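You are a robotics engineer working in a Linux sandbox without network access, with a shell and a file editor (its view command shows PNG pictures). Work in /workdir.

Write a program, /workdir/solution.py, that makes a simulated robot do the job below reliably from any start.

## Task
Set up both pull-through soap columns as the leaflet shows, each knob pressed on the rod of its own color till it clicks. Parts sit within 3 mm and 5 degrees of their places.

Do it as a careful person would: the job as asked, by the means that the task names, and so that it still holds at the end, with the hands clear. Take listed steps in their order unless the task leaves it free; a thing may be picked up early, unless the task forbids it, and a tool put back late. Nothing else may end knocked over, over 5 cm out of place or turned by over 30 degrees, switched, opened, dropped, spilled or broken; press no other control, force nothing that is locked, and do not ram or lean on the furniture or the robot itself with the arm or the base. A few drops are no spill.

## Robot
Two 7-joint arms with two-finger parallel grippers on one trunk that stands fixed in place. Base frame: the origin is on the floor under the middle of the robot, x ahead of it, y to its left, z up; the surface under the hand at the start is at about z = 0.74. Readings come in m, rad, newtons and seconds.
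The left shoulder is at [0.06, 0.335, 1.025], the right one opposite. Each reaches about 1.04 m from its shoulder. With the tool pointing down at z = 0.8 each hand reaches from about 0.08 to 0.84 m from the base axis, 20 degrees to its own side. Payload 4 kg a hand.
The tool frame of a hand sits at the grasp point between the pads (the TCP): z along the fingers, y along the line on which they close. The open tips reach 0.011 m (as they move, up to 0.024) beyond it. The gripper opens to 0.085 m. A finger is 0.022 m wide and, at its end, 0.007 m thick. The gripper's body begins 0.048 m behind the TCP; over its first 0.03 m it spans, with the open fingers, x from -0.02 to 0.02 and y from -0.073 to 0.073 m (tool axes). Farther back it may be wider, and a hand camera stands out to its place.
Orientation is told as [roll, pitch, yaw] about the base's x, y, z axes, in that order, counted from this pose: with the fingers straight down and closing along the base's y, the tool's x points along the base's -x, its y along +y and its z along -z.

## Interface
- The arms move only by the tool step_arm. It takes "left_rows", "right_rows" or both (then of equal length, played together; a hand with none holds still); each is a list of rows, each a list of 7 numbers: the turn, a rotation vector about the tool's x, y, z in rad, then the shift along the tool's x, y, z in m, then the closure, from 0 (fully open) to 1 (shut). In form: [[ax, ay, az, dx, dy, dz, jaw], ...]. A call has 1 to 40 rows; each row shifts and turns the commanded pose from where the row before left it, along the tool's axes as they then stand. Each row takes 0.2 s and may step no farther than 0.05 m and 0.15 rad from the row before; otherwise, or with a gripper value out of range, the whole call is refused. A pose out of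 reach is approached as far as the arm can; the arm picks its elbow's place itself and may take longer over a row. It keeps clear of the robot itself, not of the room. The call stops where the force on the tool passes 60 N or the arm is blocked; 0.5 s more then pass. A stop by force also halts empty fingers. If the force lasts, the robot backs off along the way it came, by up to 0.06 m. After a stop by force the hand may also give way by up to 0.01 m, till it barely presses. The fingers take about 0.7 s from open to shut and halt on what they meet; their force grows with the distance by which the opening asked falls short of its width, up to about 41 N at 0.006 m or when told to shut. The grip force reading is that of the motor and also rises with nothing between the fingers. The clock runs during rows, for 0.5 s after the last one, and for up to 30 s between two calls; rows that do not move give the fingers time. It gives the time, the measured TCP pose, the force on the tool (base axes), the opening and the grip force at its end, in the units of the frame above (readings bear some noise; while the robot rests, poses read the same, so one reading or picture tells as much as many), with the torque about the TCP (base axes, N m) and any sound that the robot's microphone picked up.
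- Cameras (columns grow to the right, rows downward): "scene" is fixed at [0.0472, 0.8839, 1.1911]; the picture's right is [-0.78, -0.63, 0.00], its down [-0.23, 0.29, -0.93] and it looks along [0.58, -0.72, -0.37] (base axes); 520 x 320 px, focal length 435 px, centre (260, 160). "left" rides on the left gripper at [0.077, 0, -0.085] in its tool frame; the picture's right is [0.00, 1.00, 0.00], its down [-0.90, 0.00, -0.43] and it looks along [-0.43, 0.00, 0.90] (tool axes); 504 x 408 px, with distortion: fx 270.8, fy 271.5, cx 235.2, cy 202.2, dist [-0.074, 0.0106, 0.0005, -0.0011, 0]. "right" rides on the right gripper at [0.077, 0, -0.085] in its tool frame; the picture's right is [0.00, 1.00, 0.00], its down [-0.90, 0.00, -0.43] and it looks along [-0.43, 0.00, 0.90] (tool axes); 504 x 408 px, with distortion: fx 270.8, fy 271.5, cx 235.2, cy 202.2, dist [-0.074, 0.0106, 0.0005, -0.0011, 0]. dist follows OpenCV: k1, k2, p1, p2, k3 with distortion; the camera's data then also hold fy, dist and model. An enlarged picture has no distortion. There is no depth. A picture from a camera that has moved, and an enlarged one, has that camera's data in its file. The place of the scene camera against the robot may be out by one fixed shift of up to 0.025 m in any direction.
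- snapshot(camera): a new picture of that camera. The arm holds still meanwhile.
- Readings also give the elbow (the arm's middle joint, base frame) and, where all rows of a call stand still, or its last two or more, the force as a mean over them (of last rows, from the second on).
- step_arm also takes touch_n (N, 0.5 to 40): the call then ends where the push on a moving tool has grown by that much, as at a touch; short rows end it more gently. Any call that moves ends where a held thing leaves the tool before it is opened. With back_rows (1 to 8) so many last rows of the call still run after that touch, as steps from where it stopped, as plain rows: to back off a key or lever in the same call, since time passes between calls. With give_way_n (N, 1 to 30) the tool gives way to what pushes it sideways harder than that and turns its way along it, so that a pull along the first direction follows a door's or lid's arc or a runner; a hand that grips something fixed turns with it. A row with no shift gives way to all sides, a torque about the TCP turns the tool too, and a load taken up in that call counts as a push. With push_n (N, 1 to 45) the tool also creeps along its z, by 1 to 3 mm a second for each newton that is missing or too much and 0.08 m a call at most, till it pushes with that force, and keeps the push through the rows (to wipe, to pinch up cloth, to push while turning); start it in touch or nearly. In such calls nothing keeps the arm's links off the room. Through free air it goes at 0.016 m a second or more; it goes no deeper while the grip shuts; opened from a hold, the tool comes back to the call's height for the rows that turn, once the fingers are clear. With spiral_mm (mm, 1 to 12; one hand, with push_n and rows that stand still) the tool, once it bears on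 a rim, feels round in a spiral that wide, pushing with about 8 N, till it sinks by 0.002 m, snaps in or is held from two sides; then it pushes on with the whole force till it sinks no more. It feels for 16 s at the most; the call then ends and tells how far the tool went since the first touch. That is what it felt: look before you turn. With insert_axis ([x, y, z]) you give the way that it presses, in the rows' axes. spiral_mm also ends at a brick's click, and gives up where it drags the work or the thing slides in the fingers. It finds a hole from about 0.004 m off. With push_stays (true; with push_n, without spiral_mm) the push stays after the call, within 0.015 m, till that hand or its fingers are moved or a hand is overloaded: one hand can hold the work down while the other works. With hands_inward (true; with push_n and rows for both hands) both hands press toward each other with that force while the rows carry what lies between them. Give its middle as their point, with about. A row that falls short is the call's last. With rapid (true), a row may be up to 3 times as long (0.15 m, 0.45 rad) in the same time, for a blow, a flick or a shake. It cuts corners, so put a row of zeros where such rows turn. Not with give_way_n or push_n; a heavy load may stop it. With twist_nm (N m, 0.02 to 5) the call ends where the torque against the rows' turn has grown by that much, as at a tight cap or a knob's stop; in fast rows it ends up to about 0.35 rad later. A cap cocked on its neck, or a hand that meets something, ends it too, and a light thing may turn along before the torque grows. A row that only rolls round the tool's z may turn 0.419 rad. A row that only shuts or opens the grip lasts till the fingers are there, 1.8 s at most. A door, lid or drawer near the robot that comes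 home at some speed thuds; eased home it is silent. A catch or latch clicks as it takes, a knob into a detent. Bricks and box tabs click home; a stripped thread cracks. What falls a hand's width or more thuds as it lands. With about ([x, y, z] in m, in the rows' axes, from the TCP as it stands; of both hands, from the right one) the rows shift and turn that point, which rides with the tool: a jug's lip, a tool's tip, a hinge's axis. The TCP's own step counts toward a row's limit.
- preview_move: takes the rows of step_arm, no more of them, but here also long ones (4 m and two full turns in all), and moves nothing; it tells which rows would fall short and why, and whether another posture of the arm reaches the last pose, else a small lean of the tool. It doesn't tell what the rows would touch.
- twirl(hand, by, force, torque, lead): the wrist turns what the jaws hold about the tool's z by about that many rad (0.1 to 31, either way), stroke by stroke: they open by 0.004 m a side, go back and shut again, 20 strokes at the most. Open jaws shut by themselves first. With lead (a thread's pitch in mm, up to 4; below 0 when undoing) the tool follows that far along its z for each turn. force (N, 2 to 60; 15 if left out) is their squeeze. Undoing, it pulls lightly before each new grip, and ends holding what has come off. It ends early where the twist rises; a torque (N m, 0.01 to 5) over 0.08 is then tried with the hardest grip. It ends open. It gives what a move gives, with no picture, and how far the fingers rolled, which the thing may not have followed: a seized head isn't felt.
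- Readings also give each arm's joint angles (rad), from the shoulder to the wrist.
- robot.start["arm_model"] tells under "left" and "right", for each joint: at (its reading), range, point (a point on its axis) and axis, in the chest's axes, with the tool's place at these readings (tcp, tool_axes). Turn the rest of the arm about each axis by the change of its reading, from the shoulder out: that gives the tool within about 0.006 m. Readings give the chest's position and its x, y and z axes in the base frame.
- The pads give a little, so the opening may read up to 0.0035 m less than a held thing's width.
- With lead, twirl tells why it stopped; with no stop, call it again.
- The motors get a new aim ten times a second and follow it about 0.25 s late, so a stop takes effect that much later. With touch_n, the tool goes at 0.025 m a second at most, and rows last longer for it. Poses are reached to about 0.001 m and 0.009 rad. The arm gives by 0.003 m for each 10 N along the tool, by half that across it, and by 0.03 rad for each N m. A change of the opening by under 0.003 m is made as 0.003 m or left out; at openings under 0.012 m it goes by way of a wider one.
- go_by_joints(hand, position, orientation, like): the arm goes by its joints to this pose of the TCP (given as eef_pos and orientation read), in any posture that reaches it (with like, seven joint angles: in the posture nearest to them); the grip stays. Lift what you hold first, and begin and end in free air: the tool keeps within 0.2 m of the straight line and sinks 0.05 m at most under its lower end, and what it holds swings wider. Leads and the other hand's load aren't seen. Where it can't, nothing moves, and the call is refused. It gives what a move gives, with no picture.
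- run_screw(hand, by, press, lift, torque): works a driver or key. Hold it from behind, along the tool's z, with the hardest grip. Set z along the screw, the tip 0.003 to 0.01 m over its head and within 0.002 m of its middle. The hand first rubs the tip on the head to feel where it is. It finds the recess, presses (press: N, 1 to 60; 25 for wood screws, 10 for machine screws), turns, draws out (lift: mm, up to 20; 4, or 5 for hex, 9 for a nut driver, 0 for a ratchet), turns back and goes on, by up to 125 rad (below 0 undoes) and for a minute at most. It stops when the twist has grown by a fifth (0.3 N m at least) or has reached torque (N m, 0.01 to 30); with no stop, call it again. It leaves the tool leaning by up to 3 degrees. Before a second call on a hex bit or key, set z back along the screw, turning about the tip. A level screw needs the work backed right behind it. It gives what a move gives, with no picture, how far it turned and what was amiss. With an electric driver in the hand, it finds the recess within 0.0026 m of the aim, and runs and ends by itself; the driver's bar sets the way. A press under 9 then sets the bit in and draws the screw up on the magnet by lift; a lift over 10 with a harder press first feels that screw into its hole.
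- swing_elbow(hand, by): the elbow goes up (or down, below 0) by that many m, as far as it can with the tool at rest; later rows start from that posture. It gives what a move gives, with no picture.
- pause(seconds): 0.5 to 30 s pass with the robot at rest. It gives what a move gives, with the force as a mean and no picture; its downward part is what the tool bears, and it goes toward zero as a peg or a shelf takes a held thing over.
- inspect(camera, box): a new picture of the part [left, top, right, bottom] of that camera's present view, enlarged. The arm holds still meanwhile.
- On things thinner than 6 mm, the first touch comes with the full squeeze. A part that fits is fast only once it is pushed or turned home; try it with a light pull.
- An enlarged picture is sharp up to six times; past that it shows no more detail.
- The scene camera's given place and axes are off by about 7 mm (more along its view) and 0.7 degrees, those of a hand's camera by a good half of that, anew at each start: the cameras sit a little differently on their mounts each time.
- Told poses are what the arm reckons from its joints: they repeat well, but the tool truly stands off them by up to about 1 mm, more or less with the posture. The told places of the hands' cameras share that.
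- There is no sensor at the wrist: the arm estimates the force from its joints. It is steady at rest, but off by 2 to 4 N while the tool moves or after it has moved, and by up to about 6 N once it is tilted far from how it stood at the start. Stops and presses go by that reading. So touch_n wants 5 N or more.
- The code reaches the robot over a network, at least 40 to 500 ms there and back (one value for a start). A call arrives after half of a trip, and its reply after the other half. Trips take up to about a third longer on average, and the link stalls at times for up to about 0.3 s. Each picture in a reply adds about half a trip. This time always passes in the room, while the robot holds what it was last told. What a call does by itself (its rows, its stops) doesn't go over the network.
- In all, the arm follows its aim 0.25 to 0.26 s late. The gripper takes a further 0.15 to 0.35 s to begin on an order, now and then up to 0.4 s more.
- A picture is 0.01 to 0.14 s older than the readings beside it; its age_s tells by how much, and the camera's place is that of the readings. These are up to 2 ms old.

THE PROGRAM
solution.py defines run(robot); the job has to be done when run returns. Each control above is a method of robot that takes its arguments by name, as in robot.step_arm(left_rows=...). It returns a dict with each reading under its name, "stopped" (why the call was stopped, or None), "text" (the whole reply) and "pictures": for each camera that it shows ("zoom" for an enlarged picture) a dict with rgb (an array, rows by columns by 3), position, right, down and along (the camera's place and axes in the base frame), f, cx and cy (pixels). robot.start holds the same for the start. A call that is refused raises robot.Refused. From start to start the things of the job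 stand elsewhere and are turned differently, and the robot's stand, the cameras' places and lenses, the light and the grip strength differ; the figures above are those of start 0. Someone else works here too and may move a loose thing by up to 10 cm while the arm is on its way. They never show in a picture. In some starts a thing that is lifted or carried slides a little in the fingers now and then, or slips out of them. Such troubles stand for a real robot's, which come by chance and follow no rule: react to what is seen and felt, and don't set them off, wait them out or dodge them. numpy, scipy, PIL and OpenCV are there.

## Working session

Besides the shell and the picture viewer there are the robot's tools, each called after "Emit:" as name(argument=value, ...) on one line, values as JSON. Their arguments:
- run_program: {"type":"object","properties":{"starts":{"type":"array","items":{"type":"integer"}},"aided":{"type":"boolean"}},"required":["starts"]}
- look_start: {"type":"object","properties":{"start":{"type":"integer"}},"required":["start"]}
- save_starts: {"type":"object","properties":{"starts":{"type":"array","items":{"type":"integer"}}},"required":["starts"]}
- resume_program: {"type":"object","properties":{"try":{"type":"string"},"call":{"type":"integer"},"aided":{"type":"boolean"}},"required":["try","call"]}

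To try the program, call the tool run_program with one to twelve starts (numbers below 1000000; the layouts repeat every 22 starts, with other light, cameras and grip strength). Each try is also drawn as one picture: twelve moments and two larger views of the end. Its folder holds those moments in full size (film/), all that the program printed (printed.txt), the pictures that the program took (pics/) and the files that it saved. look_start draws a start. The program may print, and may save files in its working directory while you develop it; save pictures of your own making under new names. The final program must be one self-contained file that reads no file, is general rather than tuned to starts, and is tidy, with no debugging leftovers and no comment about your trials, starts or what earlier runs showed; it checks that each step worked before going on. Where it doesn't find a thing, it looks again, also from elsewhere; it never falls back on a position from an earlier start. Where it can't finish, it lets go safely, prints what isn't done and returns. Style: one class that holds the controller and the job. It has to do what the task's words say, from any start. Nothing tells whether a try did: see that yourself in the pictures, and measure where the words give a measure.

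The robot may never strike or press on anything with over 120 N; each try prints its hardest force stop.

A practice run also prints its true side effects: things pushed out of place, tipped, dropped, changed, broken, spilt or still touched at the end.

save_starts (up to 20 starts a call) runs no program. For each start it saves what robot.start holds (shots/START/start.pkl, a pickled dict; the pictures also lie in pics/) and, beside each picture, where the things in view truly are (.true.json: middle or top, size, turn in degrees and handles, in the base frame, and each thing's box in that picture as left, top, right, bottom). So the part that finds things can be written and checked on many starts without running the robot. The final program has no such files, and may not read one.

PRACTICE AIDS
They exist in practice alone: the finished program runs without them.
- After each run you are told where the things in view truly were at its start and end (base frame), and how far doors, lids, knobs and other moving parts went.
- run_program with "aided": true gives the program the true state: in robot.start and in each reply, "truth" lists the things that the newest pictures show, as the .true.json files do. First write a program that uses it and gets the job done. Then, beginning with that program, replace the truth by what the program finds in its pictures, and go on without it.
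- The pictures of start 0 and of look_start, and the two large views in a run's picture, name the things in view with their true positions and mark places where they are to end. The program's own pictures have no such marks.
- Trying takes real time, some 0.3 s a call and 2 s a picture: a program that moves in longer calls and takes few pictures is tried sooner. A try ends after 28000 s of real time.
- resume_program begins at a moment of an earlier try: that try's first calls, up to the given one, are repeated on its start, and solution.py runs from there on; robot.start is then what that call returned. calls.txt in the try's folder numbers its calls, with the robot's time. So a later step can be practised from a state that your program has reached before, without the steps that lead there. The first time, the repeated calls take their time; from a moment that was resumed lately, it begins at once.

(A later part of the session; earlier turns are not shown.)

```bash
cd /workdir && sed -n 1,520p src/b_job.py
```

```text
# ---------------------------------------------------------------- the arms and the room that they need

DOWN = np.diag([-1.0, 1.0, -1.0])
FULL_OPENING = 0.085
CRUISE = TABLE + 0.19  # an empty hand travels no lower than this, above whatever may have been moved
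SURVEY_HEIGHT = TABLE + 0.29
EASY_POSTURE = [-0.5, 0.3, 0.0, 1.5, 0.0, 1.3, 2.6]
WRIST_SOLIDS = [disc(42, -175, -95), disc(47, -330, -175), block(34, 22, -120, -72, x=73),
                block(26, 45, -185, -140, x=66), block(11, 25, -135, -88, x=-51)]


def tool_pose(state):
    """The pose for a state (x, y, z, lean about x, lean about y, heading)."""
    return frame(rotation([*state[3:5], 0]) @ rotation(UP * state[5]) @ DOWN, state[:3])


def bearing(arm, point):
    return np.arctan2(point[1] - arm.shoulder[1], point[0] - arm.shoulder[0])


def tool_state(arm, pose, roll=2.7):
    """The state for a pose, with the heading counted so that the wrist's roll is near the given one."""
    lean, outward = swing(-UP, pose[:3, 2]), bearing(arm, apply(pose, -0.309 * UP))
    heading = heading_of(rotation(-lean) @ pose[:3, :3] @ DOWN)
    middle = outward + arm.side * roll
    return np.array([*pose[:3, 3], *lean[:2], middle + wrapped(heading - middle)])


def strain(arm, pose):
    """How near the pose brings the arm to its limits: 0 is easy and 1 is out of reach."""
    upper, fore = 0.4208, 0.3143
    wrist = apply(pose, -0.309 * UP) - arm.shoulder
    distance = np.linalg.norm(wrist)
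    slope = np.arcsin(wrist[2] / distance) - np.arccos(np.clip((fore ** 2 + distance ** 2 - upper ** 2) / (2 * fore * distance), -1, 1))
    bend = np.arccos(np.clip((np.cos(slope) * unit(wrist * [1, 1, 0]) + np.sin(slope) * UP) @ pose[:3, 2], -1, 1))
    return max(ramp(distance, 0.68, 0.727), ramp(distance, 0.30, 0.255), ramp(bend, 1.8, 2.0))


def stance(arm, point, heading):
    """A pose with the TCP at the point, leaning outward no more than the reach asks for."""
    for lean in (0, 0.15, 0.3, 0.45):
        pose = tool_pose([*point, *(rotation(UP * bearing(arm, point)) @ [0, -lean, 0])[:2], heading])
        if strain(arm, pose) < 0.8:
            break
    return pose


def roll_of(arm, pose):
    return arm.side * (tool_state(arm, pose)[5] - bearing(arm, apply(pose, -0.309 * UP)))


@functools.lru_cache
def hand_cloud(*openings):
    """Points on the fingertips and on the rest of the hand at these openings, in the tool's frame."""
    fingers = [model(finger_solids(opening)).solids for opening in openings]
    return (surface(np.vstack([solids[:2] for solids in fingers]), 4 * MM),
            surface(np.vstack([solids[2:] for solids in fingers] + [model(WRIST_SOLIDS).solids]), 15 * MM))


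def relief(things, berth=8):
    """Height maps of the things, widened by 2 mm, by the hand's berth and by 16 mm."""
    heights = np.full(PLAN_SIZE, TABLE, np.float32)
    pieces = [apply(thing.pose, corners(solid)) for thing in things for solid in thing.shape.solids]
    for piece in sorted(pieces, key=lambda piece: piece[:, 2].max()):
        cv2.fillConvexPoly(heights, cv2.convexHull(np.rint(to_cells(piece)[:, ::-1]).astype(np.int32)), piece[:, 2].max())
    tight, loose, wide = (cv2.dilate(heights, cv2.getStructuringElement(cv2.MORPH_ELLIPSE, (size, size))) for size in (3, berth + 1, 17))
    return Record(tight=tight, loose=loose, wide=wide)


def look_up(plan, points):
    cells = np.clip(np.rint(to_cells(points)).astype(int), 0, np.array(PLAN_SIZE) - 1)
    return plan[cells[..., 0], cells[..., 1]]


def spread(poses, cloud):
    poses = np.asarray(poses)
    return cloud @ poses[:, :3, :3].transpose(0, 2, 1) + poses[:, None, :3, 3]


def clearance(poses, cloud, heights):
    """For each pose, the least height of the cloud's points over the map."""
    points = spread(poses, cloud)
    return (points[..., 2] - look_up(heights, points)).min(1)


def crowding(poses, openings, ground, least):
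    """For each pose, a cost for how little room the hand has; infinite where it does not fit."""
    tips, rest = hand_cloud(*openings)
    fits = (clearance(poses, tips, ground.tight) > least) & (clearance(poses, rest, ground.loose) > 3 * MM)
    cost = 0.6 * (clearance(poses, tips, ground.loose) < least) + 0.4 * (clearance(poses, rest, ground.wide) < 8 * MM)
    return np.where(fits, cost, np.inf)


def route(arm, start, end, cloud, ground, floor):
    """Three legs (up, across and down) between two states that keep the cloud off everything, or None."""
    span = (end - start)[:2]
    is_short = np.linalg.norm(span) < 0.06 and np.abs(end - start)[3:].max() < 0.4
    heights, margin = (ground.loose, 5 * MM) if is_short else (ground.wide, 14 * MM)
    share = np.linspace(0, 1, 4 + int(np.linalg.norm(span) / 0.01 + np.abs(end - start)[3:].max() / 0.1))
    options = []
    for bend in (0,) if is_short else (0, -0.07, 0.07, -0.14, 0.14):
        line = start + share[:, None] * (end - start)
        line[:, :2] += bend * np.sin(np.pi * share)[:, None] * unit(span[::-1] * [-1, 1])
        lack = margin - clearance([tool_pose(state) for state in line], cloud, heights)
        height = max([0 if is_short else floor, *(line[:, 2] + lack)[lack > 0]])
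        line[:, 2] = np.interp(share, (0, 1), np.maximum((start[2], end[2]), height))
        if all(strain(arm, tool_pose(state)) < 1 for state in line[2::3]):
            options.append((line[:, 2].mean() + 0.25 * abs(bend), [np.array([start, line[0]]), line, np.array([line[-1], end])]))
    return min(options, key=lambda option: option[0])[1] if options else None


def paced(states, shift, turn):
    """Poses along the states, eased at both ends, at most that shift and that turn apart."""
    steps = np.diff(states, axis=0)
    effort = np.r_[0, np.cumsum(np.maximum(np.linalg.norm(steps[:, :3], axis=1) / shift,
                                           (np.linalg.norm(steps[:, 3:5], axis=1) + abs(steps[:, 5])) / turn))]
    if effort[-1] < 1e-3:
        return []
    share = np.linspace(0, 1, int(1.3 * effort[-1]) + 2)[1:]
    share -= 0.3 * np.sin(2 * np.pi * share) / (2 * np.pi)
    return [tool_pose(np.array([np.interp(at * effort[-1], effort, column) for column in states.T])) for at in share]


def straight(start, end, shift):
    """Poses on the straight line to the end, at most that shift apart."""
    turn, way = rotation_vector(end[:3, :3] @ start[:3, :3].T), end[:3, 3] - start[:3, 3]
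    count = 1 + int(max(np.linalg.norm(way) / shift, np.linalg.norm(turn) / 0.1))
    return [nudged(start, np.r_[way, turn] * (index + 1) / count, start[:3, 3]) for index in range(count)]


def as_rows(start, poses, jaw):
    steps = [inverse(before) @ after for before, after in zip([start, *poses], poses)]
    return [[*map(float, rotation_vector(step[:3, :3])), *map(float, step[:3, 3]), float(jaw)] for step in steps]


def apart(one, other):
    """The distance and the angle between two poses."""
    return np.linalg.norm(one[:3, 3] - other[:3, 3]), np.linalg.norm(rotation_vector(one[:3, :3] @ other[:3, :3].T))


# ---------------------------------------------------------------- the job

# In mm. width: between the pads; tips, top: the lowest and the highest place for the pads on the standing part;
# waists: how far from its end the pads begin on the fallen part; axis: the height of the lying part's axis.
# Over the stand's foot, seat: where the part's foot ends; entries: where it first meets a hole or a pin, and of
# which part. slack: how far the fingertips pass down beside what carries the part; aside: a step back to see past it.
HANDLING = {
    'cup': Record(width=59.4, tips=10, top=20, waists=[2.5], axis=29.7,
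                  seat=17, entries=[(24, None)], slack=0, aside=0),
    'yoke': Record(width=24.1, tips=1.8, top=9, waists=[], axis=0,
                   seat=66, entries=[(75, None)], slack=6, aside=0),
    'tube': Record(width=51.6, tips=66, top=90, waists=[50, 34, 66], axis=25.8,
                   seat=21, entries=[(75, 'yoke'), (37, None)], slack=0, aside=0),
    'rod': Record(width=8, tips=101, top=126, waists=[50, 32, 68], axis=13,
                  seat=21, entries=[(111, 'tube')], slack=0, aside=30),
    'guide': Record(width=56, tips=4.5, top=15, waists=[2.5], axis=28,
                    seat=105, entries=[(147, 'rod'), (111, 'tube')], slack=8, aside=45),
    'knob': Record(width=25, tips=5, top=17, waists=[2.5], axis=12.5,
                   seat=137, entries=[(147, 'rod')], slack=0, aside=20),
}
# The angles between the hand and the part's axis, in degrees, for each way in which a part may rest.
LEANS = {'upright': (0, 12, 22, 30), 'lying': (50, 58, 66, 90), 'inverted': (130, 140, 148)}
WAYS = {'yoke': ['upright'], 'tube': ['upright', 'lying'], 'rod': ['upright', 'lying']}
ATTEMPTS = 12

# The leaflet's order: (part, colour, pocket), where pocket 1 is the left one.
ORDER = [('cup', 'orange', -1), ('cup', 'orange', 1), ('yoke', 'black', 0), ('tube', None, 1), ('tube', None, -1),
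         ('rod', 'teal', -1), ('rod', 'pink', 1), ('guide', 'white', 1), ('guide', 'white', -1),
         ('knob', 'teal', -1), ('knob', 'pink', 1)]

# How far a pose may be off: sideways, in height, in tilt and in heading.
DOUBT = {'leaflet': (0.012, 0.002, 0.004, 0.05), 'stand': (0.006, 0.001, 0.002, 0.05),
         'board': (0.008, 0.0003, 0.001, 0.05), 'ring': (0.003, 0.0005, 0.001, 0.01)}
LOOSE_DOUBT = (0.004, 0.003, 0.13, 0.06)
FALLEN_DOUBT = (0.007, 0.014, 0.25, 0.1)
SEATED_DOUBT = (0.0015, 0.0006, 0.008, 0.02)
FOUND, CONVINCING = 0.38, 0.62  # matches at which a thing counts as seen, and as seen beyond doubt


def grips(part):
    """Ways to hold the part, the best first; hold is the tool's pose in the part's frame."""
    facts, way, options = HANDLING[part.kind], way_of(part.pose), []
    for degrees, sign, more, room in itertools.product(LEANS[way], (1, -1), (0, 2, 4), (17, 9)):
        lean = np.radians(degrees)
        axes, corner = rotation([0, sign * lean, 0]) @ DOWN, 11 * np.sin(lean)
        across = max(-7, 2.5 + 11 * abs(np.cos(lean)) - facts.axis)
        if way == 'upright':
            height = facts.tips + more + corner
            tips = [(min(0, height - facts.top) / 2 * np.tan(lean), height)] * int((lean > 0 or sign > 0) and facts.tips + more < facts.top - 4)
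        elif way == 'lying':
            tips = [(min(across + 2.5 * more, facts.width / 8 - 3.5), waist + corner) for waist in facts.waists]
        else:
            tips = [(across, part.shape.hull[:, 2].max() / MM - waist - more - corner) for waist in facts.waists]
        for index, (x, z) in enumerate(tips):
            hold = frame(axes, np.array([sign * x, 0, z]) * MM - axes[:, 2] * fingertip(facts.width * MM))
            cost = (2.5 * lean if way == 'upright' else 0.4 * index) + 0.25 * more + 0.7 * (room < 10)
            options.append(Record(cost=cost, hold=hold, opening=(facts.width + room) * MM, family=(degrees, sign, index)))
    return sorted(options, key=lambda option: option.cost)


@functools.lru_cache
def pinches(kind, way):
    """Makeshift grips from above, the best first, that serve only to take a part out of a tight place."""
    part, width, options = new_thing(kind, None, np.eye(4)), HANDLING[kind].width * MM, []
    is_long = way == 'lying' and kind in ('tube', 'rod')
    offsets = np.linspace(-1, 1, 11) * (part.shape.centre[2] - 18 * MM) if is_long else (0, -6 * MM, 6 * MM)
    turns = np.radians(range(0, 360, 30 if kind == 'knob' else 180) if way == 'lying' else [0])
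    for turn, lean, offset, depth, room in itertools.product(turns, (0, 0.4, -0.4, 0.8, -0.8), offsets, (7, 2.5), (17, 9)):
        level = rotation([0, np.pi / 2 if is_long else resting_tilt(kind, way), 0]) @ rotation(UP * turn) @ DOWN
        axes, corner = level @ rotation([0, lean, 0]), 11 * abs(np.tan(lean)) * is_long
        hold = frame(axes, part.shape.centre + level[:, 0] * offset + axes[:, 2] * ((depth - corner) * MM - fingertip(width)))
        if not overlap(part, new_thing('hand', None, hold, model(finger_solids(width + room * MM))), -MM):
            cost = abs(lean) + 0.5 * abs(offset) / max(offsets) + 0.3 * abs(np.sin(2 * turn)) + 0.4 * (depth < 5) + 0.7 * (room < 10)
            options.append(Record(cost=cost, hold=hold, opening=width + room * MM, family=(turn, lean, offset)))
    return sorted(options, key=lambda option: option.cost)


def spun(shape, pose, hold, tool):
    """The tool's poses for the shape at that pose, turned about its axis; the first is the one nearest to the tool."""
    if way_of(pose) == 'lying':
        first, count = np.arctan2(pose[2, 1], pose[2, 0]), 2
    elif shape.is_round:
        wanted = pose[:3, :3].T @ tool[:3, 1]
        first, count = np.arctan2(wanted[1], wanted[0]) - np.arctan2(hold[1, 1], hold[0, 1]), 24
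    else:
        first, count = 0, 2
    return [pose @ frame(rotation(UP * (first + index * 2 * np.pi / count))) @ hold for index in range(count)]


def approach_of(pose):
    return pose[:3, 2] if way_of(pose) == 'upright' else UP


class ColumnSetup:
    """Drives the arms, keeps track of the things on the table and works through the leaflet."""

    def __init__(self, robot):
        self.robot, self.readings, self.heard = robot, dict(robot.start), ''
        self.arms = [self.new_arm('left', 1), self.new_arm('right', -1)]
        self.leaflet, self.stand = new_thing('leaflet', 'white'), new_thing('stand', 'brown')
        self.steps = [Record(kind=kind, colour=colour, pocket=pocket, part=None, done=False, clicked=False, attempts=0)
                      for kind, colour, pocket in ORDER]
        parts = [new_thing(kind, colour) for kind, colour, _ in ORDER]
        self.things = [self.leaflet, self.stand, *(new_thing('board', 'tan') for _ in range(2)),
                       *(part for part in parts if part.colour), *(new_thing('ring', 'brown') for _ in range(2)),
                       *(part for part in parts if not part.colour)]
        self.table, self.surveys, self.is_stale = None, 0, True

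    def new_arm(self, name, side):
        arm = Record(name=name, side=side, shoulder=np.array([0.06, 0.335 * side, 1.025]), lens=self.readings['pictures'][name],
                     mount=None, gray=None, jaw=0.0, load=None, hold=None, goal=None, heading=0.0, mishaps=0, is_parked=False)
        arm.aim = self.tool(arm)
        arm.camera = inverse(arm.aim) @ new_view(arm.lens, name, []).told
        return arm

    # ------------------------------------------------------------ moving

    def tool(self, arm):
        axes = Rotation.from_euler('xyz', self.readings[arm.name + '_orientation']).as_matrix() @ DOWN
        return frame(axes, self.readings[arm.name + '_eef_pos'])

    def opening(self, arm):
        return float(np.clip(self.readings[arm.name + '_width'], 0, FULL_OPENING))

    def state(self, arm):
        return tool_state(arm, arm.aim, 2.9 - self.readings[arm.name + '_joint angles'][6])

    def drive(self, arm, poses, **options):
        """Plays the poses and keeps track of the commanded pose. Returns why it stopped early, if it did."""
        arm.is_parked = False
        for first in range(0, len(poses), 40):
            batch = poses[first:first + 40]
            reply = self.robot.step_arm(**{arm.name + '_rows': as_rows(arm.aim, batch, arm.jaw)}, **options)
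            self.readings.update(reply)
            self.heard += reply['text']
            tool, aim = self.tool(arm), batch[-1]
            distance, angle = apart(tool, aim)
            shift = (tool - aim)[:3, 3] * (1 if reply['stopped'] or distance > 2.5 * MM else 0.25)
            turn = rotation_vector(tool[:3, :3] @ aim[:3, :3].T) * (1 if angle > 0.04 else 0.2)
            arm.aim = nudged(aim, np.r_[shift, turn], aim[:3, 3])
            if arm.load:
                arm.load.pose = tool @ inverse(arm.hold)
                self.check_load(arm, reply['stopped'])
            if reply['stopped'] or distance > 0.015 or angle > 0.1:
                return reply['stopped'] or 'the pose is out of reach'
        return None

    def check_load(self, arm, was_stopped):
        if was_stopped and 'as was asked' not in was_stopped:
            self.readings.update(self.robot.pause(seconds=1.0))
        if not self.is_gripping(arm, arm.load):
            part, arm.load = arm.load, None
            part.pose = None
            raise RuntimeError(f'the {part.kind} slipped out of the {arm.name} hand')

    def is_gripping(self, arm, part):
        return abs(self.opening(arm) / MM + 1 - HANDLING[part.kind].width) < (6.5 if part.kind == 'knob' else 3.5)

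    def set_opening(self, arm, opening):
        arm.jaw = float(np.clip(1 - opening / FULL_OPENING, 0, 1))

    def cloud(self, arm, openings, load=None, hold=None):
        tips, rest = hand_cloud(*(round(opening, 3) for opening in openings))
        carried = [apply(inverse(hold), surface(load.shape.solids, 8 * MM))] if load else []
        return np.vstack([tips[::3], rest, *carried])

    def move(self, arm, goal, floor=CRUISE):
        """Takes the hand to the goal, over and around whatever is in the way."""
        openings = [self.opening(arm)] + ([] if arm.load else [FULL_OPENING * (1 - arm.jaw)])
        cloud, ground = self.cloud(arm, openings, arm.load, arm.hold), relief(self.others())
        legs = route(arm, self.state(arm), tool_state(arm, goal), cloud, ground, 0 if arm.load else floor)
        if legs is None:
            raise RuntimeError(f'there is no free way for the {arm.name} hand')
        poses = []
        for leg in legs:
            part = paced(leg, 0.035 if arm.load else 0.045, 0.14)
            poses += part + part[-1:]
        stopped = self.drive(arm, poses or [goal])
        if stopped:
            raise RuntimeError(f'the {arm.name} hand was stopped: {stopped}')
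        if apart(self.tool(arm), goal)[0] > 2.5 * MM:
            self.drive(arm, straight(arm.aim, goal, 0.01) + [goal])

    def slide(self, arm, shift, step=0.02):
        return self.drive(arm, straight(arm.aim, shifted(arm.aim, shift), step))

    def park(self, arm):
        """Takes the open hand out of the way, where the arm can also get out of a twisted posture."""
        if arm.is_parked:
            return
        place, heading = [0.42, 0.52 * arm.side, SURVEY_HEIGHT + 0.05], arm.side * 1.0
        self.set_opening(arm, FULL_OPENING)
        self.move(arm, tool_pose([*place, 0, 0, heading]), CRUISE if self.surveys else SURVEY_HEIGHT)
        joints = self.readings[arm.name + '_joint angles']
        if abs(joints[0]) > 1.6 or abs(joints[4]) > 0.8:
            self.readings.update(self.robot.go_by_joints(hand=arm.name, position=place, orientation=[0, 0, heading], like=EASY_POSTURE))
            arm.aim = self.tool(arm)
        arm.is_parked = True

    def take_turn(self, arm):
        for other in self.arms:
            if other is not arm:
                self.park(other)

    def can_follow(self, arm, goals):
        """Whether the robot itself expects to reach these poses one after the other."""
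        states = [self.state(arm)] + [tool_state(arm, goal) for goal in goals]
        poses = [pose for leg in zip(states, states[1:]) for pose in paced(np.array(leg), 0.6, 1.4)]
        try:
            return 'every row is in reach' in self.robot.preview_move(**{arm.name + '_rows': as_rows(arm.aim, poses, arm.jaw)})['text']
        except self.robot.Refused:
            return True

    # ------------------------------------------------------------ looking

    def others(self, thing=None):
        """The things that stand on the table at known places, but for this one."""
        return [other for other in self.things
                if other.pose is not None and not among(other, [thing, *(arm.load for arm in self.arms)])]

    def seated(self):
        return [step.part for step in self.steps if step.done]

    def loose_parts(self):
        return [thing for thing in self.things if thing.kind in PARTS and not among(thing, self.seated())]

    def nearer_arm(self, point):
        return self.arms[int(point[1] < 0)]

    def look(self, arm, around=(), margin=0.012, box=None):
        """A picture from the hand's camera: the whole view, or enlarged around these things."""
        tool, lens = self.tool(arm), arm.lens
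        size = np.array(lens['rgb'].shape[1::-1])
        if around:
            local = apply(inverse(tool @ arm.camera), np.vstack([apply(thing.pose, thing.shape.hull) for thing in around]))
            rays = np.clip(local[:, :2] / np.maximum(local[:, 2:], 0.02), -1.2, 1.2)
            pixels = lens['f'] * rays * (1 + lens['dist'][0] * (rays ** 2).sum(1))[:, None] + [lens['cx'], lens['cy']]
            extent = np.ptp(pixels, axis=0) + 2 * margin * lens['f'] / max(0.05, local[:, 2].min())
            extent = size * np.clip((extent / size).max(), 0.2, 1)
            corner = np.clip((pixels.min(0) + pixels.max(0) - extent) / 2, 0, size - extent)
            box = [*corner, *(corner + extent)]
        picture = self.robot.inspect(camera=arm.name, box=[int(edge) for edge in box or [0, 0, *size]])['pictures']['zoom']
        blockers = [new_thing('hand', None, tool, model(finger_solids(self.opening(arm))))]
        view = new_view(picture, arm.name, blockers + ([moved(arm.load, arm.load.pose)] if arm.load else []))
        self.calibrate_view(arm, view)
        return view

    @staticmethod
    def calibrate_view(arm, view):
        view.gray, view.camera = arm.gray, view.told if arm.mount is None else view.told @ arm.mount

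    def adopt(self, thing, found):
        """Takes over a fitted pose; what sits on the stand goes along with it."""
        pose = found.pose
        if thing is self.stand:
            wanted = np.pi / 2 if thing.pose is None else heading_of(thing.pose)
            if abs(wrapped(heading_of(pose) - wanted)) > np.pi / 2:
                pose = pose @ frame(rotation(UP * np.pi))
            for part in self.seated():
                part.pose = pose @ inverse(thing.pose) @ part.pose
        elif thing.kind in ('tube', 'yoke'):
            outward = unit((centre_of(found) - self.nearer_arm(centre_of(found)).shoulder) * [1, 1, 0])
            if pose[:3, 2] @ (UP - 0.5 * outward) < -0.05:
                pose = pose @ frame(rotation([np.pi, 0, 0]), 2 * thing.shape.centre)
        thing.pose, thing.match = pose, found.match

    def sightings(self, thing, views, others, way):
        """Fits of the thing, resting on the table in that way, at the likeliest places in the views."""
        views = [unexplained(view, [self.table, *others]) for view in views]
        wide = views if thing.kind == 'tube' else [view for view in views if view.f < 300] or views
        poses = candidates(thing, way, wide, lies_over(self.table, plan_points(TABLE), 0.012),
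                           TABLE + 4 * MM * (thing.kind in PARTS), 7 if thing.kind == 'tube' else 3)
        return self.likely_fits(thing, poses, views, others, DOUBT.get(thing.kind, LOOSE_DOUBT))

    def sightings_aloft(self, part, views):
        """Fits of a part that may have fallen onto other things or against them."""
        others, mounted = self.others(part), [self.stand, *self.seated()]
        misleading = [other for other in others if other is self.leaflet or other.colour == part.colour
                      or not part.colour and not among(other, mounted)]
        views = [unexplained(view, [self.table, *misleading]) for view in views if view.f > 300]
        heights = cv2.dilate(relief([other for other in others if other is not self.leaflet]).tight, np.ones((41, 41)))
        poses = [pose for way in WAYS.get(part.kind, LEANS) for rise in (12, 36, 70, 112)
                 for pose in candidates(part, way, views, heights > TABLE + 0.65 * rise * MM, TABLE + rise * MM, 2)]
        seats = [self.seat(step) for step in self.steps if step.kind == part.kind and not step.done]
        return (self.likely_fits(part, poses, views, others, FALLEN_DOUBT)
                + self.likely_fits(part, seats, views, others, LOOSE_DOUBT))

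    def likely_fits(self, thing, poses, views, others, doubt):
        guesses = [moved(thing, pose) for pose in poses]
        fits = [fit(guess, clearest(guess, views, others, 3), others, doubt) for guess in guesses]
        return [found for found in fits if found.match > FOUND and self.is_possible(found, others)]

    def is_possible(self, thing, others):
        """Whether the part would rest on something, outside of the other things."""
        if thing.kind not in PARTS:
            return True
        hull = apply(thing.pose, thing.shape.hull)
        below = clearance([np.eye(4)], hull, relief(others).loose)[0]
        return (hull[:, 2].min() > TABLE - 6 * MM and below < 8 * MM and lies_over(self.table, centre_of(thing))
                and all(gap(thing, other) > 0.03 for other in others if other.kind == thing.kind)
                and all(overlap(thing, other, 3 * MM) < 0.02 for other in others if gap(thing, other) < 0.3))

    def find(self, thing, views):
        """Searches the views for the thing, however it rests. Returns the best fit, or None."""
        others, fits = self.others(thing), []
        for way in WAYS.get(thing.kind, LEANS) if thing.kind in PARTS else ['upright']:
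            fits += self.sightings(thing, views, others, way)
            if fits and likeliest(fits).match > CONVINCING:
                return likeliest(fits)
        if thing.was_lifted and self.stand.pose is not None:
            fits += self.sightings_aloft(thing, views)
        return likeliest(fits)

    def survey(self):
        """Looks over the whole table with both hands and finds every thing that is not on the stand."""
        views, shift = {}, 0.035 * np.array([(0, 0), (1, 1), (-1, -1), (1, -1), (-1, 1)][self.surveys % 5])
        for arm in self.arms:
            self.take_turn(arm)
            self.set_opening(arm, FULL_OPENING)
            views[arm.name] = []
            for x, y in np.array([(0.42, 0.16), (0.62, 0.18), (0.61, 0.38), (0.38, 0.37)]) + shift:
                place = [x, y * arm.side, SURVEY_HEIGHT]
                self.move(arm, tool_pose([*place, 0, 0, bearing(arm, place) + 0.4 * arm.side]), SURVEY_HEIGHT)
                views[arm.name] += [self.look(arm, box=box) for box in (None, (0, 30, 280, 257), (200, 30, 480, 257))]
            if arm.gray is None:
                arm.gray = table_gray(views[arm.name])
        self.surveys += 1
        for arm in self.arms[::-1]:
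            for view in views[arm.name]:
                self.calibrate_view(arm, view)
        self.table = table_top(sum(views.values(), []))
        for arm in self.arms[::-1]:
            if arm.mount is None:
                self.place_things([self.leaflet, self.stand], sum(views.values(), []), keep=True)
                views[arm.name] += self.calibrate(arm)
                for view in views[arm.name]:
                    self.calibrate_view(arm, view)
        views, checked = sum(views.values(), []), []
        self.table = table_top(views)
        self.check_seated(views)
        things = [thing for thing in self.things if not among(thing, self.seated())]
        for _ in range(3):
            self.place_things(things, views)
            things = [thing for thing in things if thing.kind in PARTS and (thing.pose is None or thing.match < CONVINCING - 0.1)]
            unsure = [thing for thing in things if thing.pose is not None and all(gap(thing, other) > 0.02 for other in checked)]
            if not unsure:
                break
            for thing in unsure:
                checked.append(moved(thing, thing.pose))
                spot = new_thing('spot', None, frame(origin=centre_of(thing)), model([disc(45, -20, 45)]))
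                views.append(self.look(self.reach_over(centre_of(thing)), [spot, thing]))
        for part in self.loose_parts():
            if part.pose is not None:
                others = self.others(part)
                self.adopt(part, self.at_rest(part, clearest(part, views, others, 3), others))
        self.is_stale = self.surveys < 3 and any(part.pose is None for part in self.loose_parts())

    def check_seated(self, views):
        """Takes back each step whose part has nothing on it yet and is no longer in its place."""
        self.place_things([self.stand], views)
        for index, step in enumerate(self.steps):
            if step.done and not any(later.done and later.pocket * step.pocket >= 0 for later in self.steps[index + 1:]):
                part, others = by_edges(step.part), self.others(step.part)
                if fit(part, clearest(part, views, others, 3), others, SEATED_DOUBT).match < FOUND + 0.1:
                    step.done = self.sits_in_place(self.reach_over(centre_of(part)), step)

    def reach_over(self, point):
        """Brings the nearer hand straight over the point, and returns its arm."""
        arm = self.nearer_arm(point)
        self.take_turn(arm)
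        self.move(arm, stance(arm, [*point[:2], CRUISE + 0.02], bearing(arm, point) + 0.6 * arm.side))
        return arm

    def place_things(self, things, views, keep=False):
        """Confirms the things that are where they were, then searches for the rest."""
        missing = []
        for thing in things:
            if thing.pose is not None and not keep:
```

```bash
cd /workdir && sed -n 521,800p src/b_job.py
```

```text
                others = self.others(thing)
                guess = moved(thing, thing.pose if thing.kind in PARTS else levelled(thing.pose))
                found = fit(guess, clearest(guess, views, others, 3), others, DOUBT.get(thing.kind, LOOSE_DOUBT))
                if found.match > FOUND + 0.1:
                    self.adopt(thing, found)
                    continue
            if thing.pose is None or not keep:
                missing.append(thing)
        for thing in missing:
            if thing.kind in PARTS:
                thing.pose = None
        for thing in missing:
            found = self.find(thing, views)
            if found:
                self.adopt(thing, found)

    def calibrate(self, arm):
        """Finds how the camera sits on the hand, from views of the stand from all sides."""
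        if self.stand.pose is None:
            raise RuntimeError('the stand was not found')
        self.take_turn(arm)
        centre, ground, views = centre_of(self.stand), relief(self.others()), []
        outward = bearing(arm, centre)
        for roll, out, across in ((0.45, 0.0, 0.0), (1.8, 0.3, 0.0), (3.3, 0.45, 0.0), (4.7, 0.15, 0.25)):
            for distance, more in itertools.product((0.30, 0.34, 0.38), (0, 0.15, 0.3)):
                lean = rotation(UP * outward) @ [across * arm.side, -out - more, 0]
                pose = tool_pose([0, 0, 0, *lean[:2], outward + arm.side * roll])
                pose = shifted(pose, centre - apply(pose @ arm.camera, UP * distance))
                if (pose[2, 3] > CRUISE - 0.01 and strain(arm, pose) < 0.9
                        and clearance([pose], hand_cloud(FULL_OPENING)[1], ground.wide)[0] > 0.025 and self.can_follow(arm, [pose])):
                    self.move(arm, pose)
                    views.append(self.look(arm, [self.stand], 0.025))
                    break
        fits = [(fit(self.stand, [view], [self.leaflet] * (self.leaflet.pose is not None), (0.007, 0.007, 0.01, 0.05)), view) for view in views]
        fits = [(found, trace(found, view, [])) for found, view in fits if found.match > CONVINCING]
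        if len(fits) < 3:
            self.stand.pose = None
            raise RuntimeError('the stand was not seen well enough to calibrate on')
        arm.mount, self.stand.pose = mount_correction(self.stand, fits)
        return views

    def refresh(self, view, skip):
        """Follows up any loose part that the view should show and does not."""
        for part in self.loose_parts():
            if among(part, self.others(skip)):
                others = self.others(part)
                seen = trace(part, view, others)
                match = fit(part, [view], others, LOOSE_DOUBT).match if seen and seen.share > 0.5 else 1
                found = self.find(part, [view]) if match < FOUND else None
                if found and found.match > FOUND + 0.1 and gap(found, part) < 0.14:
                    self.adopt(part, found)
                elif match < FOUND / 2:
                    self.is_stale = True

    def measure(self, part, views):
        """The best fit of a loose part near its known place."""
        others, part = self.others(part), by_edges(part)
        best = fit(part, views, others, LOOSE_DOUBT)
        if best.match < CONVINCING + 0.1 or part.kind == 'knob':
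            rival = likeliest([fit(guess, views, others, LOOSE_DOUBT) for guess in other_attitudes(part)])
            best = rival if rival.evidence > best.evidence + 3 else best
        return self.at_rest(best, views, others)

    @staticmethod
    def at_rest(found, views, others):
        """The fit of the part as it would rest there, if that agrees with the views; else the free fit."""
        rest = settled(found, others)
        rest = fit(rest, views, others, (0.002, 0.001, 0.004 + 0.1 * min(0.3, np.sin(tilt_of(rest.pose))), 0.03))
        if any(overlap(rest, other, 1.5 * MM) > 0.02 for other in others if other.kind == 'stand'):
            rest = judged(settled(rest, others), views, others)
        return rest if rest.match > found.match - 0.08 or rest.evidence > found.evidence else found

    def locate(self, arm, part):
        """Finds the part from above, also where someone has moved it."""
        whole, close = self.look(arm), self.look(arm, [part], 0.02)
        self.refresh(whole, part)
        found = self.measure(part, [close])
        if found.match < FOUND + 0.05 or not self.is_possible(found, self.others(part)):
            found = self.find(part, [whole])
        if not found:
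            part.pose = None
            raise RuntimeError(f'the {part.kind} is no longer where it was')
        self.adopt(part, found)

    def locate_stand(self, view):
        others = self.others(self.stand)
        found = fit(moved(self.stand, levelled(self.stand.pose)), [view], others, (0.003, 0.001, 0.002, 0.02))
        if found.match < FOUND + 0.1:
            found = likeliest(self.sightings(self.stand, [view], [other for other in others if not among(other, self.seated())], 'upright'))
        if not found:
            raise RuntimeError('the stand is no longer where it was')
        self.adopt(self.stand, found)

    def measure_load(self, arm):
        """Finds how the part sits in the fingers."""
        part, tool = arm.load, self.tool(arm)
        view = self.look(arm, [part], 0.012)
        view.blockers = view.blockers[:1]
        guess, doubt = by_edges(part), (0.002, 0.002, 0.04, 0.03)
        best = fit(guess, [view], [], doubt)
        if best.match < CONVINCING:
            grip = apply(tool, UP * (fingertip(self.opening(arm)) - 6 * MM))
            slips = [nudged(guess.pose, np.r_[-UP * drop, tool[:3, 1] * angle], grip)
                     for angle in (-0.36, -0.24, -0.12, 0, 0.12, 0.24, 0.36) for drop in (0, 5 * MM, 10 * MM)]
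            slipped = likeliest([fit(moved(guess, pose), [view], [], doubt) for pose in slips])
            best = slipped if slipped.match > best.match + 0.08 else best
        if best.match > FOUND:
            part.pose, arm.hold = best.pose, inverse(best.pose) @ tool

    # ------------------------------------------------------------ planning

    def seat(self, step):
        return self.stand.pose @ frame(origin=(step.pocket * POCKET, 0, HANDLING[step.kind].seat * MM))

    def free_spots(self, part, way):
        """Flat, free places where the part can rest in that way, near it and within reach of both arms."""
        heights, cloud, goals = relief(self.others(part)).tight, surface(part.shape.solids, 0.012), []
        is_flat = (heights == cv2.dilate(heights, None)) & (heights < TABLE + 7 * MM) & lies_over(self.table, plan_points(TABLE))
        room = cv2.distanceTransform(is_flat.astype(np.uint8), cv2.DIST_L2, 5) * CELL
        points = lattice(np.arange(0.3, 0.67, 0.02), np.arange(-0.44, 0.45, 0.02), [0])
        points[:, 2] = look_up(heights, points)
        turns = [0] if part.shape.is_round and way == 'upright' else [0, 1, -1]
        for turn in turns:
            poses = [resting(part.shape, rotation(UP * (bearing(self.nearer_arm(point), point) + np.pi + 1.4 * turn))
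                             @ rotation([0, resting_tilt(part.kind, way), 0]), point) for point in points]
            margins = look_up(room, spread(poses, cloud)).min(1)
            costs = (np.linalg.norm(points[:, :2] - [0.45, 0], axis=1) + 0.5 * np.linalg.norm((points - part.pose[:3, 3])[:, :2], axis=1)
                     + 0.3 * abs(turn) + 0.3 * ramp(margins, 0.035, 0.01) + np.where(margins > 0.01, 0, np.inf))
            for _ in range(6):
                best = costs.argmin()
                if np.isfinite(costs[best]):
                    goals.append(Record(pose=poses[best], rise=0.02, step=None, cost=costs[best], slack=0))
                costs[np.linalg.norm(points - points[best], axis=1) < 0.1] = np.inf
        return goals

    def seat_goal(self, step):
        facts = HANDLING[step.kind]
        return Record(pose=self.seat(step), rise=(facts.entries[0][0] - facts.seat + 16) * MM, step=step, cost=0,
                      slack=facts.slack * MM)

    def moves(self, part, step):
        """Grips, goals and maps for the part's next move, by preference: to its seat, its foot, its side, or just clear."""
        way, ground = way_of(part.pose), relief(self.others(part))
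        if way == 'upright':
            yield grips(part), [self.seat_goal(step)], ground
        if way != 'inverted':
            yield grips(part), self.free_spots(part, 'upright'), ground
        if way != 'upright':
            spots = [goal for goal in self.free_spots(part, 'lying') if self.can_be_stood_up(moved(part, goal.pose), ground)]
            yield grips(part), spots, ground
        yield pinches(part.kind, way), self.free_spots(part, way), relief(self.others(part), berth=4)

    def can_be_stood_up(self, part, ground):
        grip = next(grip for grip in grips(part) if grip.family == (LEANS['lying'][1], 1, 0))
        return self.pickings(self.nearer_arm(part.pose[:3, 3]), part, grip, ground)[1].min() < 2

    def pose_costs(self, arm, poses, room, ceiling):
        """The cost of working at each pose, given the cost of the room there; the arm must also reach the ceiling."""
        costs = np.array(room, float)
        for index in np.nonzero(np.isfinite(costs))[0]:
            pose = poses[index]
            roll, effort = roll_of(arm, pose), max(strain(arm, shifted(pose, UP * rise)) for rise in (0, max(0, ceiling - pose[2, 3])))
            lean = tilt_of(pose @ frame(DOWN))
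            usable = effort < 1 and 0.3 < roll < 5.15 and lean < 1.35
            costs[index] += 1.2 * effort ** 2 + 0.6 * lean + 0.3 * ramp(roll, 0.6, 0.3) if usable else np.inf
        return costs

    def pickings(self, arm, part, grip, ground):
        """The tool's poses that take the part with this grip, and their costs."""
        poses, openings = spun(part.shape, part.pose, grip.hold, arm.aim), (HANDLING[part.kind].width * MM, grip.opening)
        room = np.maximum(*(crowding([shifted(pose, approach_of(part.pose) * rise) for pose in poses], openings, ground, MM)
                            for rise in (0, 0.03)))
        return poses, grip.cost + self.pose_costs(arm, poses, room, CRUISE) + 0.5 * (arm.side * part.pose[1, 3] < 0)

    def placings(self, arm, part, hold, goal, ground, least):
        """The tool's poses that put the part at the goal, and their costs."""
        width = HANDLING[part.kind].width * MM
        poses = spun(part.shape, goal.pose, hold, arm.aim)
        room = crowding(poses, (width, width + 12 * MM), ground, least - goal.slack)
        return poses, goal.cost + self.pose_costs(arm, poses, room, max(CRUISE, poses[0][2, 3] + goal.rise))

    def plans(self, part, options, goals, ground, inertia):
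        """Ways to take the part to one of the goals, the cheapest first; inertia favours the hand's present turn."""
        plans, served = [], set()
        for grip, arm in itertools.product(options, self.arms):
            if (grip.family, arm.name) in served or sum(plan.cost < grip.cost + 1 for plan in plans) >= 6:
                continue
            picks, pick_costs = self.pickings(arm, part, grip, ground)
            if not np.isfinite(pick_costs).any():
                continue
            states = np.array([tool_state(arm, pick) for pick in picks])
            pick_costs += abs(states - self.state(arm))[:, 3:].sum(1) * (0.08 + inertia) + 2 * inertia * arm.is_parked
            ends = []
            for goal in goals:
                places, place_costs = self.placings(arm, part, grip.hold, goal, ground, 0.5 * MM)
                ends += [(place, cost, goal) for place, cost in zip(places, place_costs) if np.isfinite(cost)]
            if ends or len(goals) > 1:
                served.add((grip.family, arm.name))
            if not ends:
                continue
            turns = abs(states[:, 5:] - [tool_state(arm, place)[5] for place, _, _ in ends])
            costs = pick_costs[:, None] + [cost for _, cost, _ in ends] + 0.1 * turns
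            for _ in range(2):
                first, second = np.unravel_index(costs.argmin(), costs.shape)
                if np.isfinite(costs[first, second]):
                    plans.append(Record(cost=costs[first, second], arm=arm, pick=picks[first], place=ends[second][0],
                                        goal=ends[second][2], opening=grip.opening, hold=grip.hold))
                costs[abs(states[:, 5] - states[first, 5]) < 0.6] = np.inf
        return sorted(plans, key=lambda plan: plan.cost)

    def plan(self, part, step, inertia):
        """The best way to take the part toward its seat that the robot can follow, or None."""
        width = HANDLING[part.kind].width * MM
        for options, goals, ground in self.moves(part, step):
            for plan in self.plans(part, options, goals, ground, inertia)[:12]:
                arm, above = plan.arm, shifted(plan.place, UP * plan.goal.rise)
                legs = route(arm, tool_state(arm, plan.pick), tool_state(arm, above), self.cloud(arm, [width], part, plan.hold), ground, 0)
                if legs:
                    self.take_turn(arm)
                    way = [shifted(plan.pick, UP * 0.06), plan.pick, tool_pose(legs[1][0]), tool_pose(legs[1][-1]), plan.place]
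                    if self.can_follow(arm, way):
                        return plan
        return None

    def placing(self, arm, goal):
        """The tool's pose that puts the held part at the goal, as the part now sits in the fingers."""
        poses, costs = self.placings(arm, arm.load, arm.hold, goal, relief(self.others()), (-2 if goal.step else -12) * MM)
        costs += 0.6 * abs(np.array([tool_state(arm, pose)[5] for pose in poses]) - arm.heading)
        if not np.isfinite(costs.min()):
            raise RuntimeError(f'the {arm.load.kind} cannot be put down as it is held')
        arm.heading = tool_state(arm, poses[costs.argmin()])[5]
        return poses[costs.argmin()]

    # ------------------------------------------------------------ handling

    def fetch(self, part, step):
        """Grips the part and lifts it. Returns the arm that holds it."""
        for looks in range(7):
            plan = self.plan(part, step, 0.3 * looks ** 2)
            if not plan and looks:
                raise RuntimeError(f'no hand can take the {part.kind} from where it is')
            if not plan:
                self.locate(self.reach_over(centre_of(part)), part)
                continue
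            arm, approach, facts = plan.arm, approach_of(part.pose), HANDLING[part.kind]
            rise = (22 + (facts.top - facts.tips if way_of(part.pose) == 'upright' else facts.width / 2 + 12)) * MM
            hover = shifted(plan.pick, approach * rise)
            distance, angle = apart(self.tool(arm), hover)
            self.set_opening(arm, plan.opening)
            if looks > 1 and distance < 0.008 and angle < 0.15:
                break
            if looks and np.linalg.norm((self.tool(arm) - hover)[:2, 3]) < 0.06:
                self.move(arm, hover, 0)
            else:
                high = shifted(hover, UP * max(0.02, CRUISE - hover[2, 3]))
                self.move(arm, high if way_of(part.pose) == 'upright' else stance(arm, high[:3, 3], tool_state(arm, high)[5]))
            self.locate(arm, part)
        else:
            raise RuntimeError(f'the {part.kind} was not seen at the same place twice')
        near = shifted(plan.pick, approach * (rise - 0.012))
        self.drive(arm, straight(arm.aim, near, 0.008))
        lag = (self.tool(arm) - arm.aim)[:3, 3]
        late = shifted(plan.pick, approach * 0.004 - lag)
        self.drive(arm, straight(arm.aim, late, 0.005) + straight(late, shifted(plan.pick, -lag), 0.002), touch_n=8)
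        if apart(self.tool(arm), plan.pick)[0] > 3.5 * MM:
            raise RuntimeError(f'the fingers met something on their way to the {part.kind}')
        self.set_opening(arm, 0)
        self.drive(arm, [arm.aim])
        if not self.is_gripping(arm, part):
            self.set_opening(arm, plan.opening)
            self.drive(arm, [arm.aim])
            raise RuntimeError(f'the {part.kind} is not in the grip')
        arm.load, arm.hold, arm.goal, arm.mishaps = part, plan.hold, plan.goal, 0
        arm.heading, part.was_lifted = tool_state(arm, plan.place)[5], True
        self.slide(arm, UP * 0.025, 0.009)
        return arm

    def release(self, arm, rise):
        """Lets go of the load and draws the hand off upward."""
        part, arm.load = arm.load, None
```

```bash
cd /workdir && sed -n 801,1040p src/b_job.py
```

```text
        self.set_opening(arm, HANDLING[part.kind].width * MM + 12 * MM)
        self.drive(arm, [arm.aim])
        self.slide(arm, UP * rise, 0.015)

    def set_down(self, arm, goal):
        """Puts the load down on a free spot."""
        self.move(arm, shifted(self.placing(arm, goal), UP * goal.rise))
        self.measure_load(arm)
        place = self.placing(arm, goal)
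        self.move(arm, shifted(place, UP * 0.012))
        self.drive(arm, straight(arm.aim, shifted(place, -UP * 0.004), 0.0015), touch_n=6)
        arm.load.pose = goal.pose
        self.release(arm, 0.06)

    def put_aside(self, arm):
        """Puts the load down where that is easiest; after each mishap it tries the next spot."""
        part, ground = arm.load, relief(self.others())
        options = [(self.placings(arm, part, arm.hold, goal, ground, -12 * MM)[1].min() + (way == 'lying'), goal)
                   for way in WAYS.get(part.kind, ('upright', 'lying')) for goal in self.free_spots(part, way)]
        goals = [goal for cost, goal in sorted(options, key=lambda option: option[0]) if np.isfinite(cost)]
        if not goals:
            raise RuntimeError(f'there is no free spot for the {part.kind}')
        self.set_down(arm, goals[max(0, arm.mishaps - 2) % len(goals)])

    def lower_and_release(self, arm):
        """Lowers the load onto whatever is below it."""
        self.drive(arm, straight(arm.aim, shifted(arm.aim, UP * (TABLE - arm.aim[2, 3])), 0.004), touch_n=6)
        self.release(arm, 0.06)

    def entries(self, arm, step):
        """The points at which the part's foot meets the parts that take it, the highest first."""
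        facts, points = HANDLING[step.kind], []
        for height, kind in facts.entries:
            point = apply(self.stand.pose, [step.pocket * POCKET, 0, height * MM])
            host = next((other for other in self.steps if other.kind == kind and other.pocket in (0, step.pocket)), None)
            if host:
                guess = new_thing('rod top' if kind == 'rod' else kind, None, self.seat(host))
                top = new_thing('top', None, frame(origin=point), model([disc(36 if kind != 'rod' else 14, -25, 0)]))
                found = fit(guess, [self.look(arm, [top], 0.006)], self.others(host.part), SEATED_DOUBT)
                if found.match > FOUND + 0.1:
                    point[:2] = apply(found.pose, apply(inverse(guess.pose), point))[:2]
            points.append(point)
        return points

    def insert(self, arm, step):
        """Lowers the held part into its seat by sight and by feel, and lets go of it there."""
        part, facts = arm.load, HANDLING[step.kind]
        for _ in range(3):
            goal = self.seat_goal(step)
            above = shifted(self.placing(arm, goal), UP * goal.rise)
            aside = shifted(above, -unit(above[:3, 0] * [1, 1, 0]) * facts.aside * MM)
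            is_free = strain(arm, aside) < 1 and clearance([aside], self.cloud(arm, [facts.width * MM], part, arm.hold), relief(self.others()).loose)[0] > 6 * MM
            self.move(arm, aside if is_free else above)
            whole = self.look(arm)
            self.locate_stand(whole)
            self.measure_load(arm)
            if apart(self.seat(step), goal.pose)[0] < 0.01 and apart(self.placing(arm, goal), above)[1] < 0.25:
                break
        entries, goal = self.entries(arm, step), self.seat_goal(step)
        place = self.placing(arm, goal)

        def tool_at(point, rise):
            return shifted(place, point + UP * rise - goal.pose[:3, 3])

        self.move(arm, tool_at(entries[0], 0.016))
        self.drive(arm, straight(arm.aim, tool_at(entries[0], 0.005), 0.004))
        lag = ((self.tool(arm) - arm.aim) @ inverse(arm.hold))[:3, 3] * [1, 1, 0]
        if step.kind == 'tube':
            lag -= self.pass_yoke(arm, step, tool_at(entries[0] - lag, 0))
        way = [tool_at(point - lag, rise) for point in entries for rise in (0.004, -0.003)]
        bottom = np.array([*entries[-1][:2], goal.pose[2, 3]]) - lag
        if entries[-1][2] - bottom[2] > 0.01:
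            way.append(tool_at(bottom, 0.003))
        way.append(tool_at(bottom, -0.006))
        self.heard = ''
        for force in (8, 12, 16):
            poses = []
            for end in way:
                start = poses[-1] if poses else arm.aim
                if end[2, 3] < start[2, 3]:
                    poses += straight(start, end, 0.0045 if start[2, 3] - end[2, 3] > 0.012 else 0.0015)
            self.drive(arm, poses, touch_n=force)
            if part.pose[2, 3] - goal.pose[2, 3] < 3.2 * MM or step.kind == 'knob' and part.pose[2, 3] < entries[0][2] - 5 * MM:
                break
        else:
            height = part.pose[2, 3]
            self.slide(arm, UP * (entries[0][2] + 0.016 - height), 0.008)
            raise RuntimeError(f'the {part.kind} stuck {(height - goal.pose[2, 3]) / MM:.0f} mm above its seat')
        if step.kind == 'knob':
            for force in (18, 26):
                if not self.has_clicked():
                    self.drive(arm, straight(arm.aim, tool_at(bottom, -force * 0.7 * MM), 0.001), touch_n=force)
            self.slide(arm, UP * 0.002)
            self.measure_load(arm)
        self.centre(arm, goal.pose)
        self.release(arm, (facts.top - facts.tips + 45) * MM + 0.025 * (step.kind == 'guide'))
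        step.clicked = step.kind == 'knob' and self.has_clicked()

    def centre(self, arm, seat):
        """Eases the held part, within the play of its seat, toward the middle."""
        for _ in range(3):
            offset = (seat - arm.load.pose)[:3, 3] * [1, 1, 0]
            if 0.9 * MM < np.linalg.norm(offset) < 4 * MM:
                self.drive(arm, [shifted(arm.aim, 0.8 * offset + UP * 0.3 * MM)] * 2)

    def pass_yoke(self, arm, step, entry):
        """Takes the tube's foot through the yoke, which tips at a touch. Returns the sideways shift that frees it."""
        shift, probes = np.zeros(3), np.vstack([circle(1.6, 0, count=6), circle(2.8, 0, count=8)]) * MM
        for depth in (0.006, 0.014, 0.024):
            self.drive(arm, straight(arm.aim, shifted(entry, shift - UP * depth), 0.0015), touch_n=7)
            if self.is_yoke_level(arm, step):
                continue
            middle = arm.aim
            for probe in probes:
                self.drive(arm, straight(arm.aim, shifted(middle, probe), 0.001))
                if self.is_yoke_level(arm, step):
                    shift += probe
                    break
            else:
                self.drive(arm, [middle] + straight(middle, shifted(entry, UP * 0.016), 0.003))
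                raise RuntimeError('the tube tips the yoke')
        return shift

    def is_yoke_level(self, arm, step):
        host = next(other for other in self.steps if other.kind == 'yoke')
        level, view = self.seat(host), self.look(arm, [host.part], 0.01)
        hinge, axis = apply(level, [step.pocket * 24 * MM, 0, 0]), level[:3, 1] * step.pocket
        guesses = [moved(by_edges(host.part), nudged(level, np.r_[0, 0, 0, axis * angle], hinge)) for angle in (0, 0.1, 0.2, 0.3)]
        found = likeliest([fit(guess, [view], self.others(host.part), (0.0015, 0.001, 0.03, 0.02)) for guess in guesses])
        return tilt_of(found.pose) < 0.04

    def has_clicked(self):
        return 'snap' in self.heard or 'click' in self.heard

    def press(self, arm, step):
        """Presses the knob that sits on its rod with the shut fingers, till it clicks or goes no farther."""
        top = apply(self.seat(step), UP * 0.022)
        touch = stance(arm, top, self.state(arm)[5])
        touch = shifted(touch, -touch[:3, 2] * fingertip(0))
        self.set_opening(arm, 0)
        self.move(arm, shifted(touch, UP * 0.04), 0)
        self.drive(arm, straight(arm.aim, shifted(touch, UP * 0.015), 0.005))
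        self.heard = ''
        is_home = self.drive(arm, straight(arm.aim, shifted(touch, -UP * 0.028), 0.0012), touch_n=35)
        self.drive(arm, straight(arm.aim, shifted(touch, UP * 0.035), 0.01))
        self.set_opening(arm, 0.04)
        self.drive(arm, [arm.aim])
        step.clicked = self.has_clicked()
        if not step.clicked and not is_home:
            raise RuntimeError('the knob did not click')

    def is_at_seat(self, step, pose, slack=1.0):
        """Whether the part's top is within 3 mm and 5 degrees of its place, or so many times that."""
        top = UP * HANDLING[step.kind].top * MM
        x, y, z = apply(pose, top) - apply(self.seat(step), top)
        return max(np.hypot(x, y), abs(z)) < 3 * MM * slack and tilt_of(pose) < np.radians(5) * slack

    def sits_in_place(self, arm, step):
        part = step.part
        whole = self.look(arm)
        part.pose = self.seat(step)
        self.locate_stand(whole)
        self.refresh(whole, part)
        part.pose = self.seat(step)
        guess = moved(part, part.pose)
        guess.colour = None
        found = fit(guess, [self.look(arm, [part], 0.01)], self.others(part), (0.0015, 0.002, 0.02, 0.02))
        if found.match > FOUND and not self.is_at_seat(step, found.pose):
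            part.pose = found.pose
        return found.match > FOUND and self.is_at_seat(step, found.pose)

    def choose_part(self, step):
        """The part for the step: of two alike, the one that is at the seat already or else the one on its side."""
        parts = [part for part in self.loose_parts() if (part.kind, part.colour) == (step.kind, step.colour) and part.pose is not None]
        if not parts:
            raise RuntimeError(f'the {step.kind} was not found')
        return max(parts, key=lambda part: step.pocket * part.pose[1, 3] + 10 * self.is_at_seat(step, part.pose, 4))

    def next_step(self):
        return next((step for step in self.steps if not step.done), None)

    def advance(self, step):
        """Takes the step's part one move further: to its seat, or to a better place to start from."""
        arm = next((arm for arm in self.arms if arm.load), None)
        if arm and arm.mishaps > 1:
            self.put_aside(arm)
            return
        if not arm and self.is_stale:
            self.survey()
            if step is not self.next_step():
                return
        if not arm:
            part = step.part = step.part if step.clicked else self.choose_part(step)
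            if step.clicked or self.is_at_seat(step, part.pose, 4):
                arm = self.reach_over(self.seat(step)[:3, 3])
            if not arm or step.kind != 'knob' and not self.sits_in_place(arm, step):
                arm = self.fetch(part, step)
        if arm.load and not arm.goal.step:
            self.set_down(arm, arm.goal)
            return
        if arm.load:
            self.insert(arm, step)
        if step.kind == 'knob' and not step.clicked:
            self.press(arm, step)
        step.done = self.sits_in_place(arm, step)
        if not step.done:
            raise RuntimeError(f'the {step.kind} does not sit in its place')

    def attempt(self, action, subject):
        """Carries out the action. After a mishap the empty hands draw off upward, and the table is due for a survey."""
        try:
            action(subject)
        except Exception as mishap:
            print(f'Mishap: {mishap}.')
            self.is_stale = True
            for arm in self.arms:
                arm.mishaps += 1
                if not arm.load and arm.aim[2, 3] < CRUISE:
                    self.slide(arm, UP * min(0.08, CRUISE - arm.aim[2, 3]), 0.015)

    def run(self):
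        for arm in self.arms:
            self.attempt(self.park, arm)
        while (step := self.next_step()) and step.attempts < ATTEMPTS:
            step.attempts += 1
            self.attempt(self.advance, step)
        for arm in self.arms:
            for action in (self.put_aside, self.lower_and_release):
                if arm.load:
                    self.attempt(action, arm)
            self.attempt(self.park, arm)
        left = [' '.join(filter(None, (step.colour, step.kind))) for step in self.steps if not step.done]
        print(f'Not done: {", ".join(left)}.' if left else 'Both columns are set up.')


def run(robot):
    ColumnSetup(robot).run()
```

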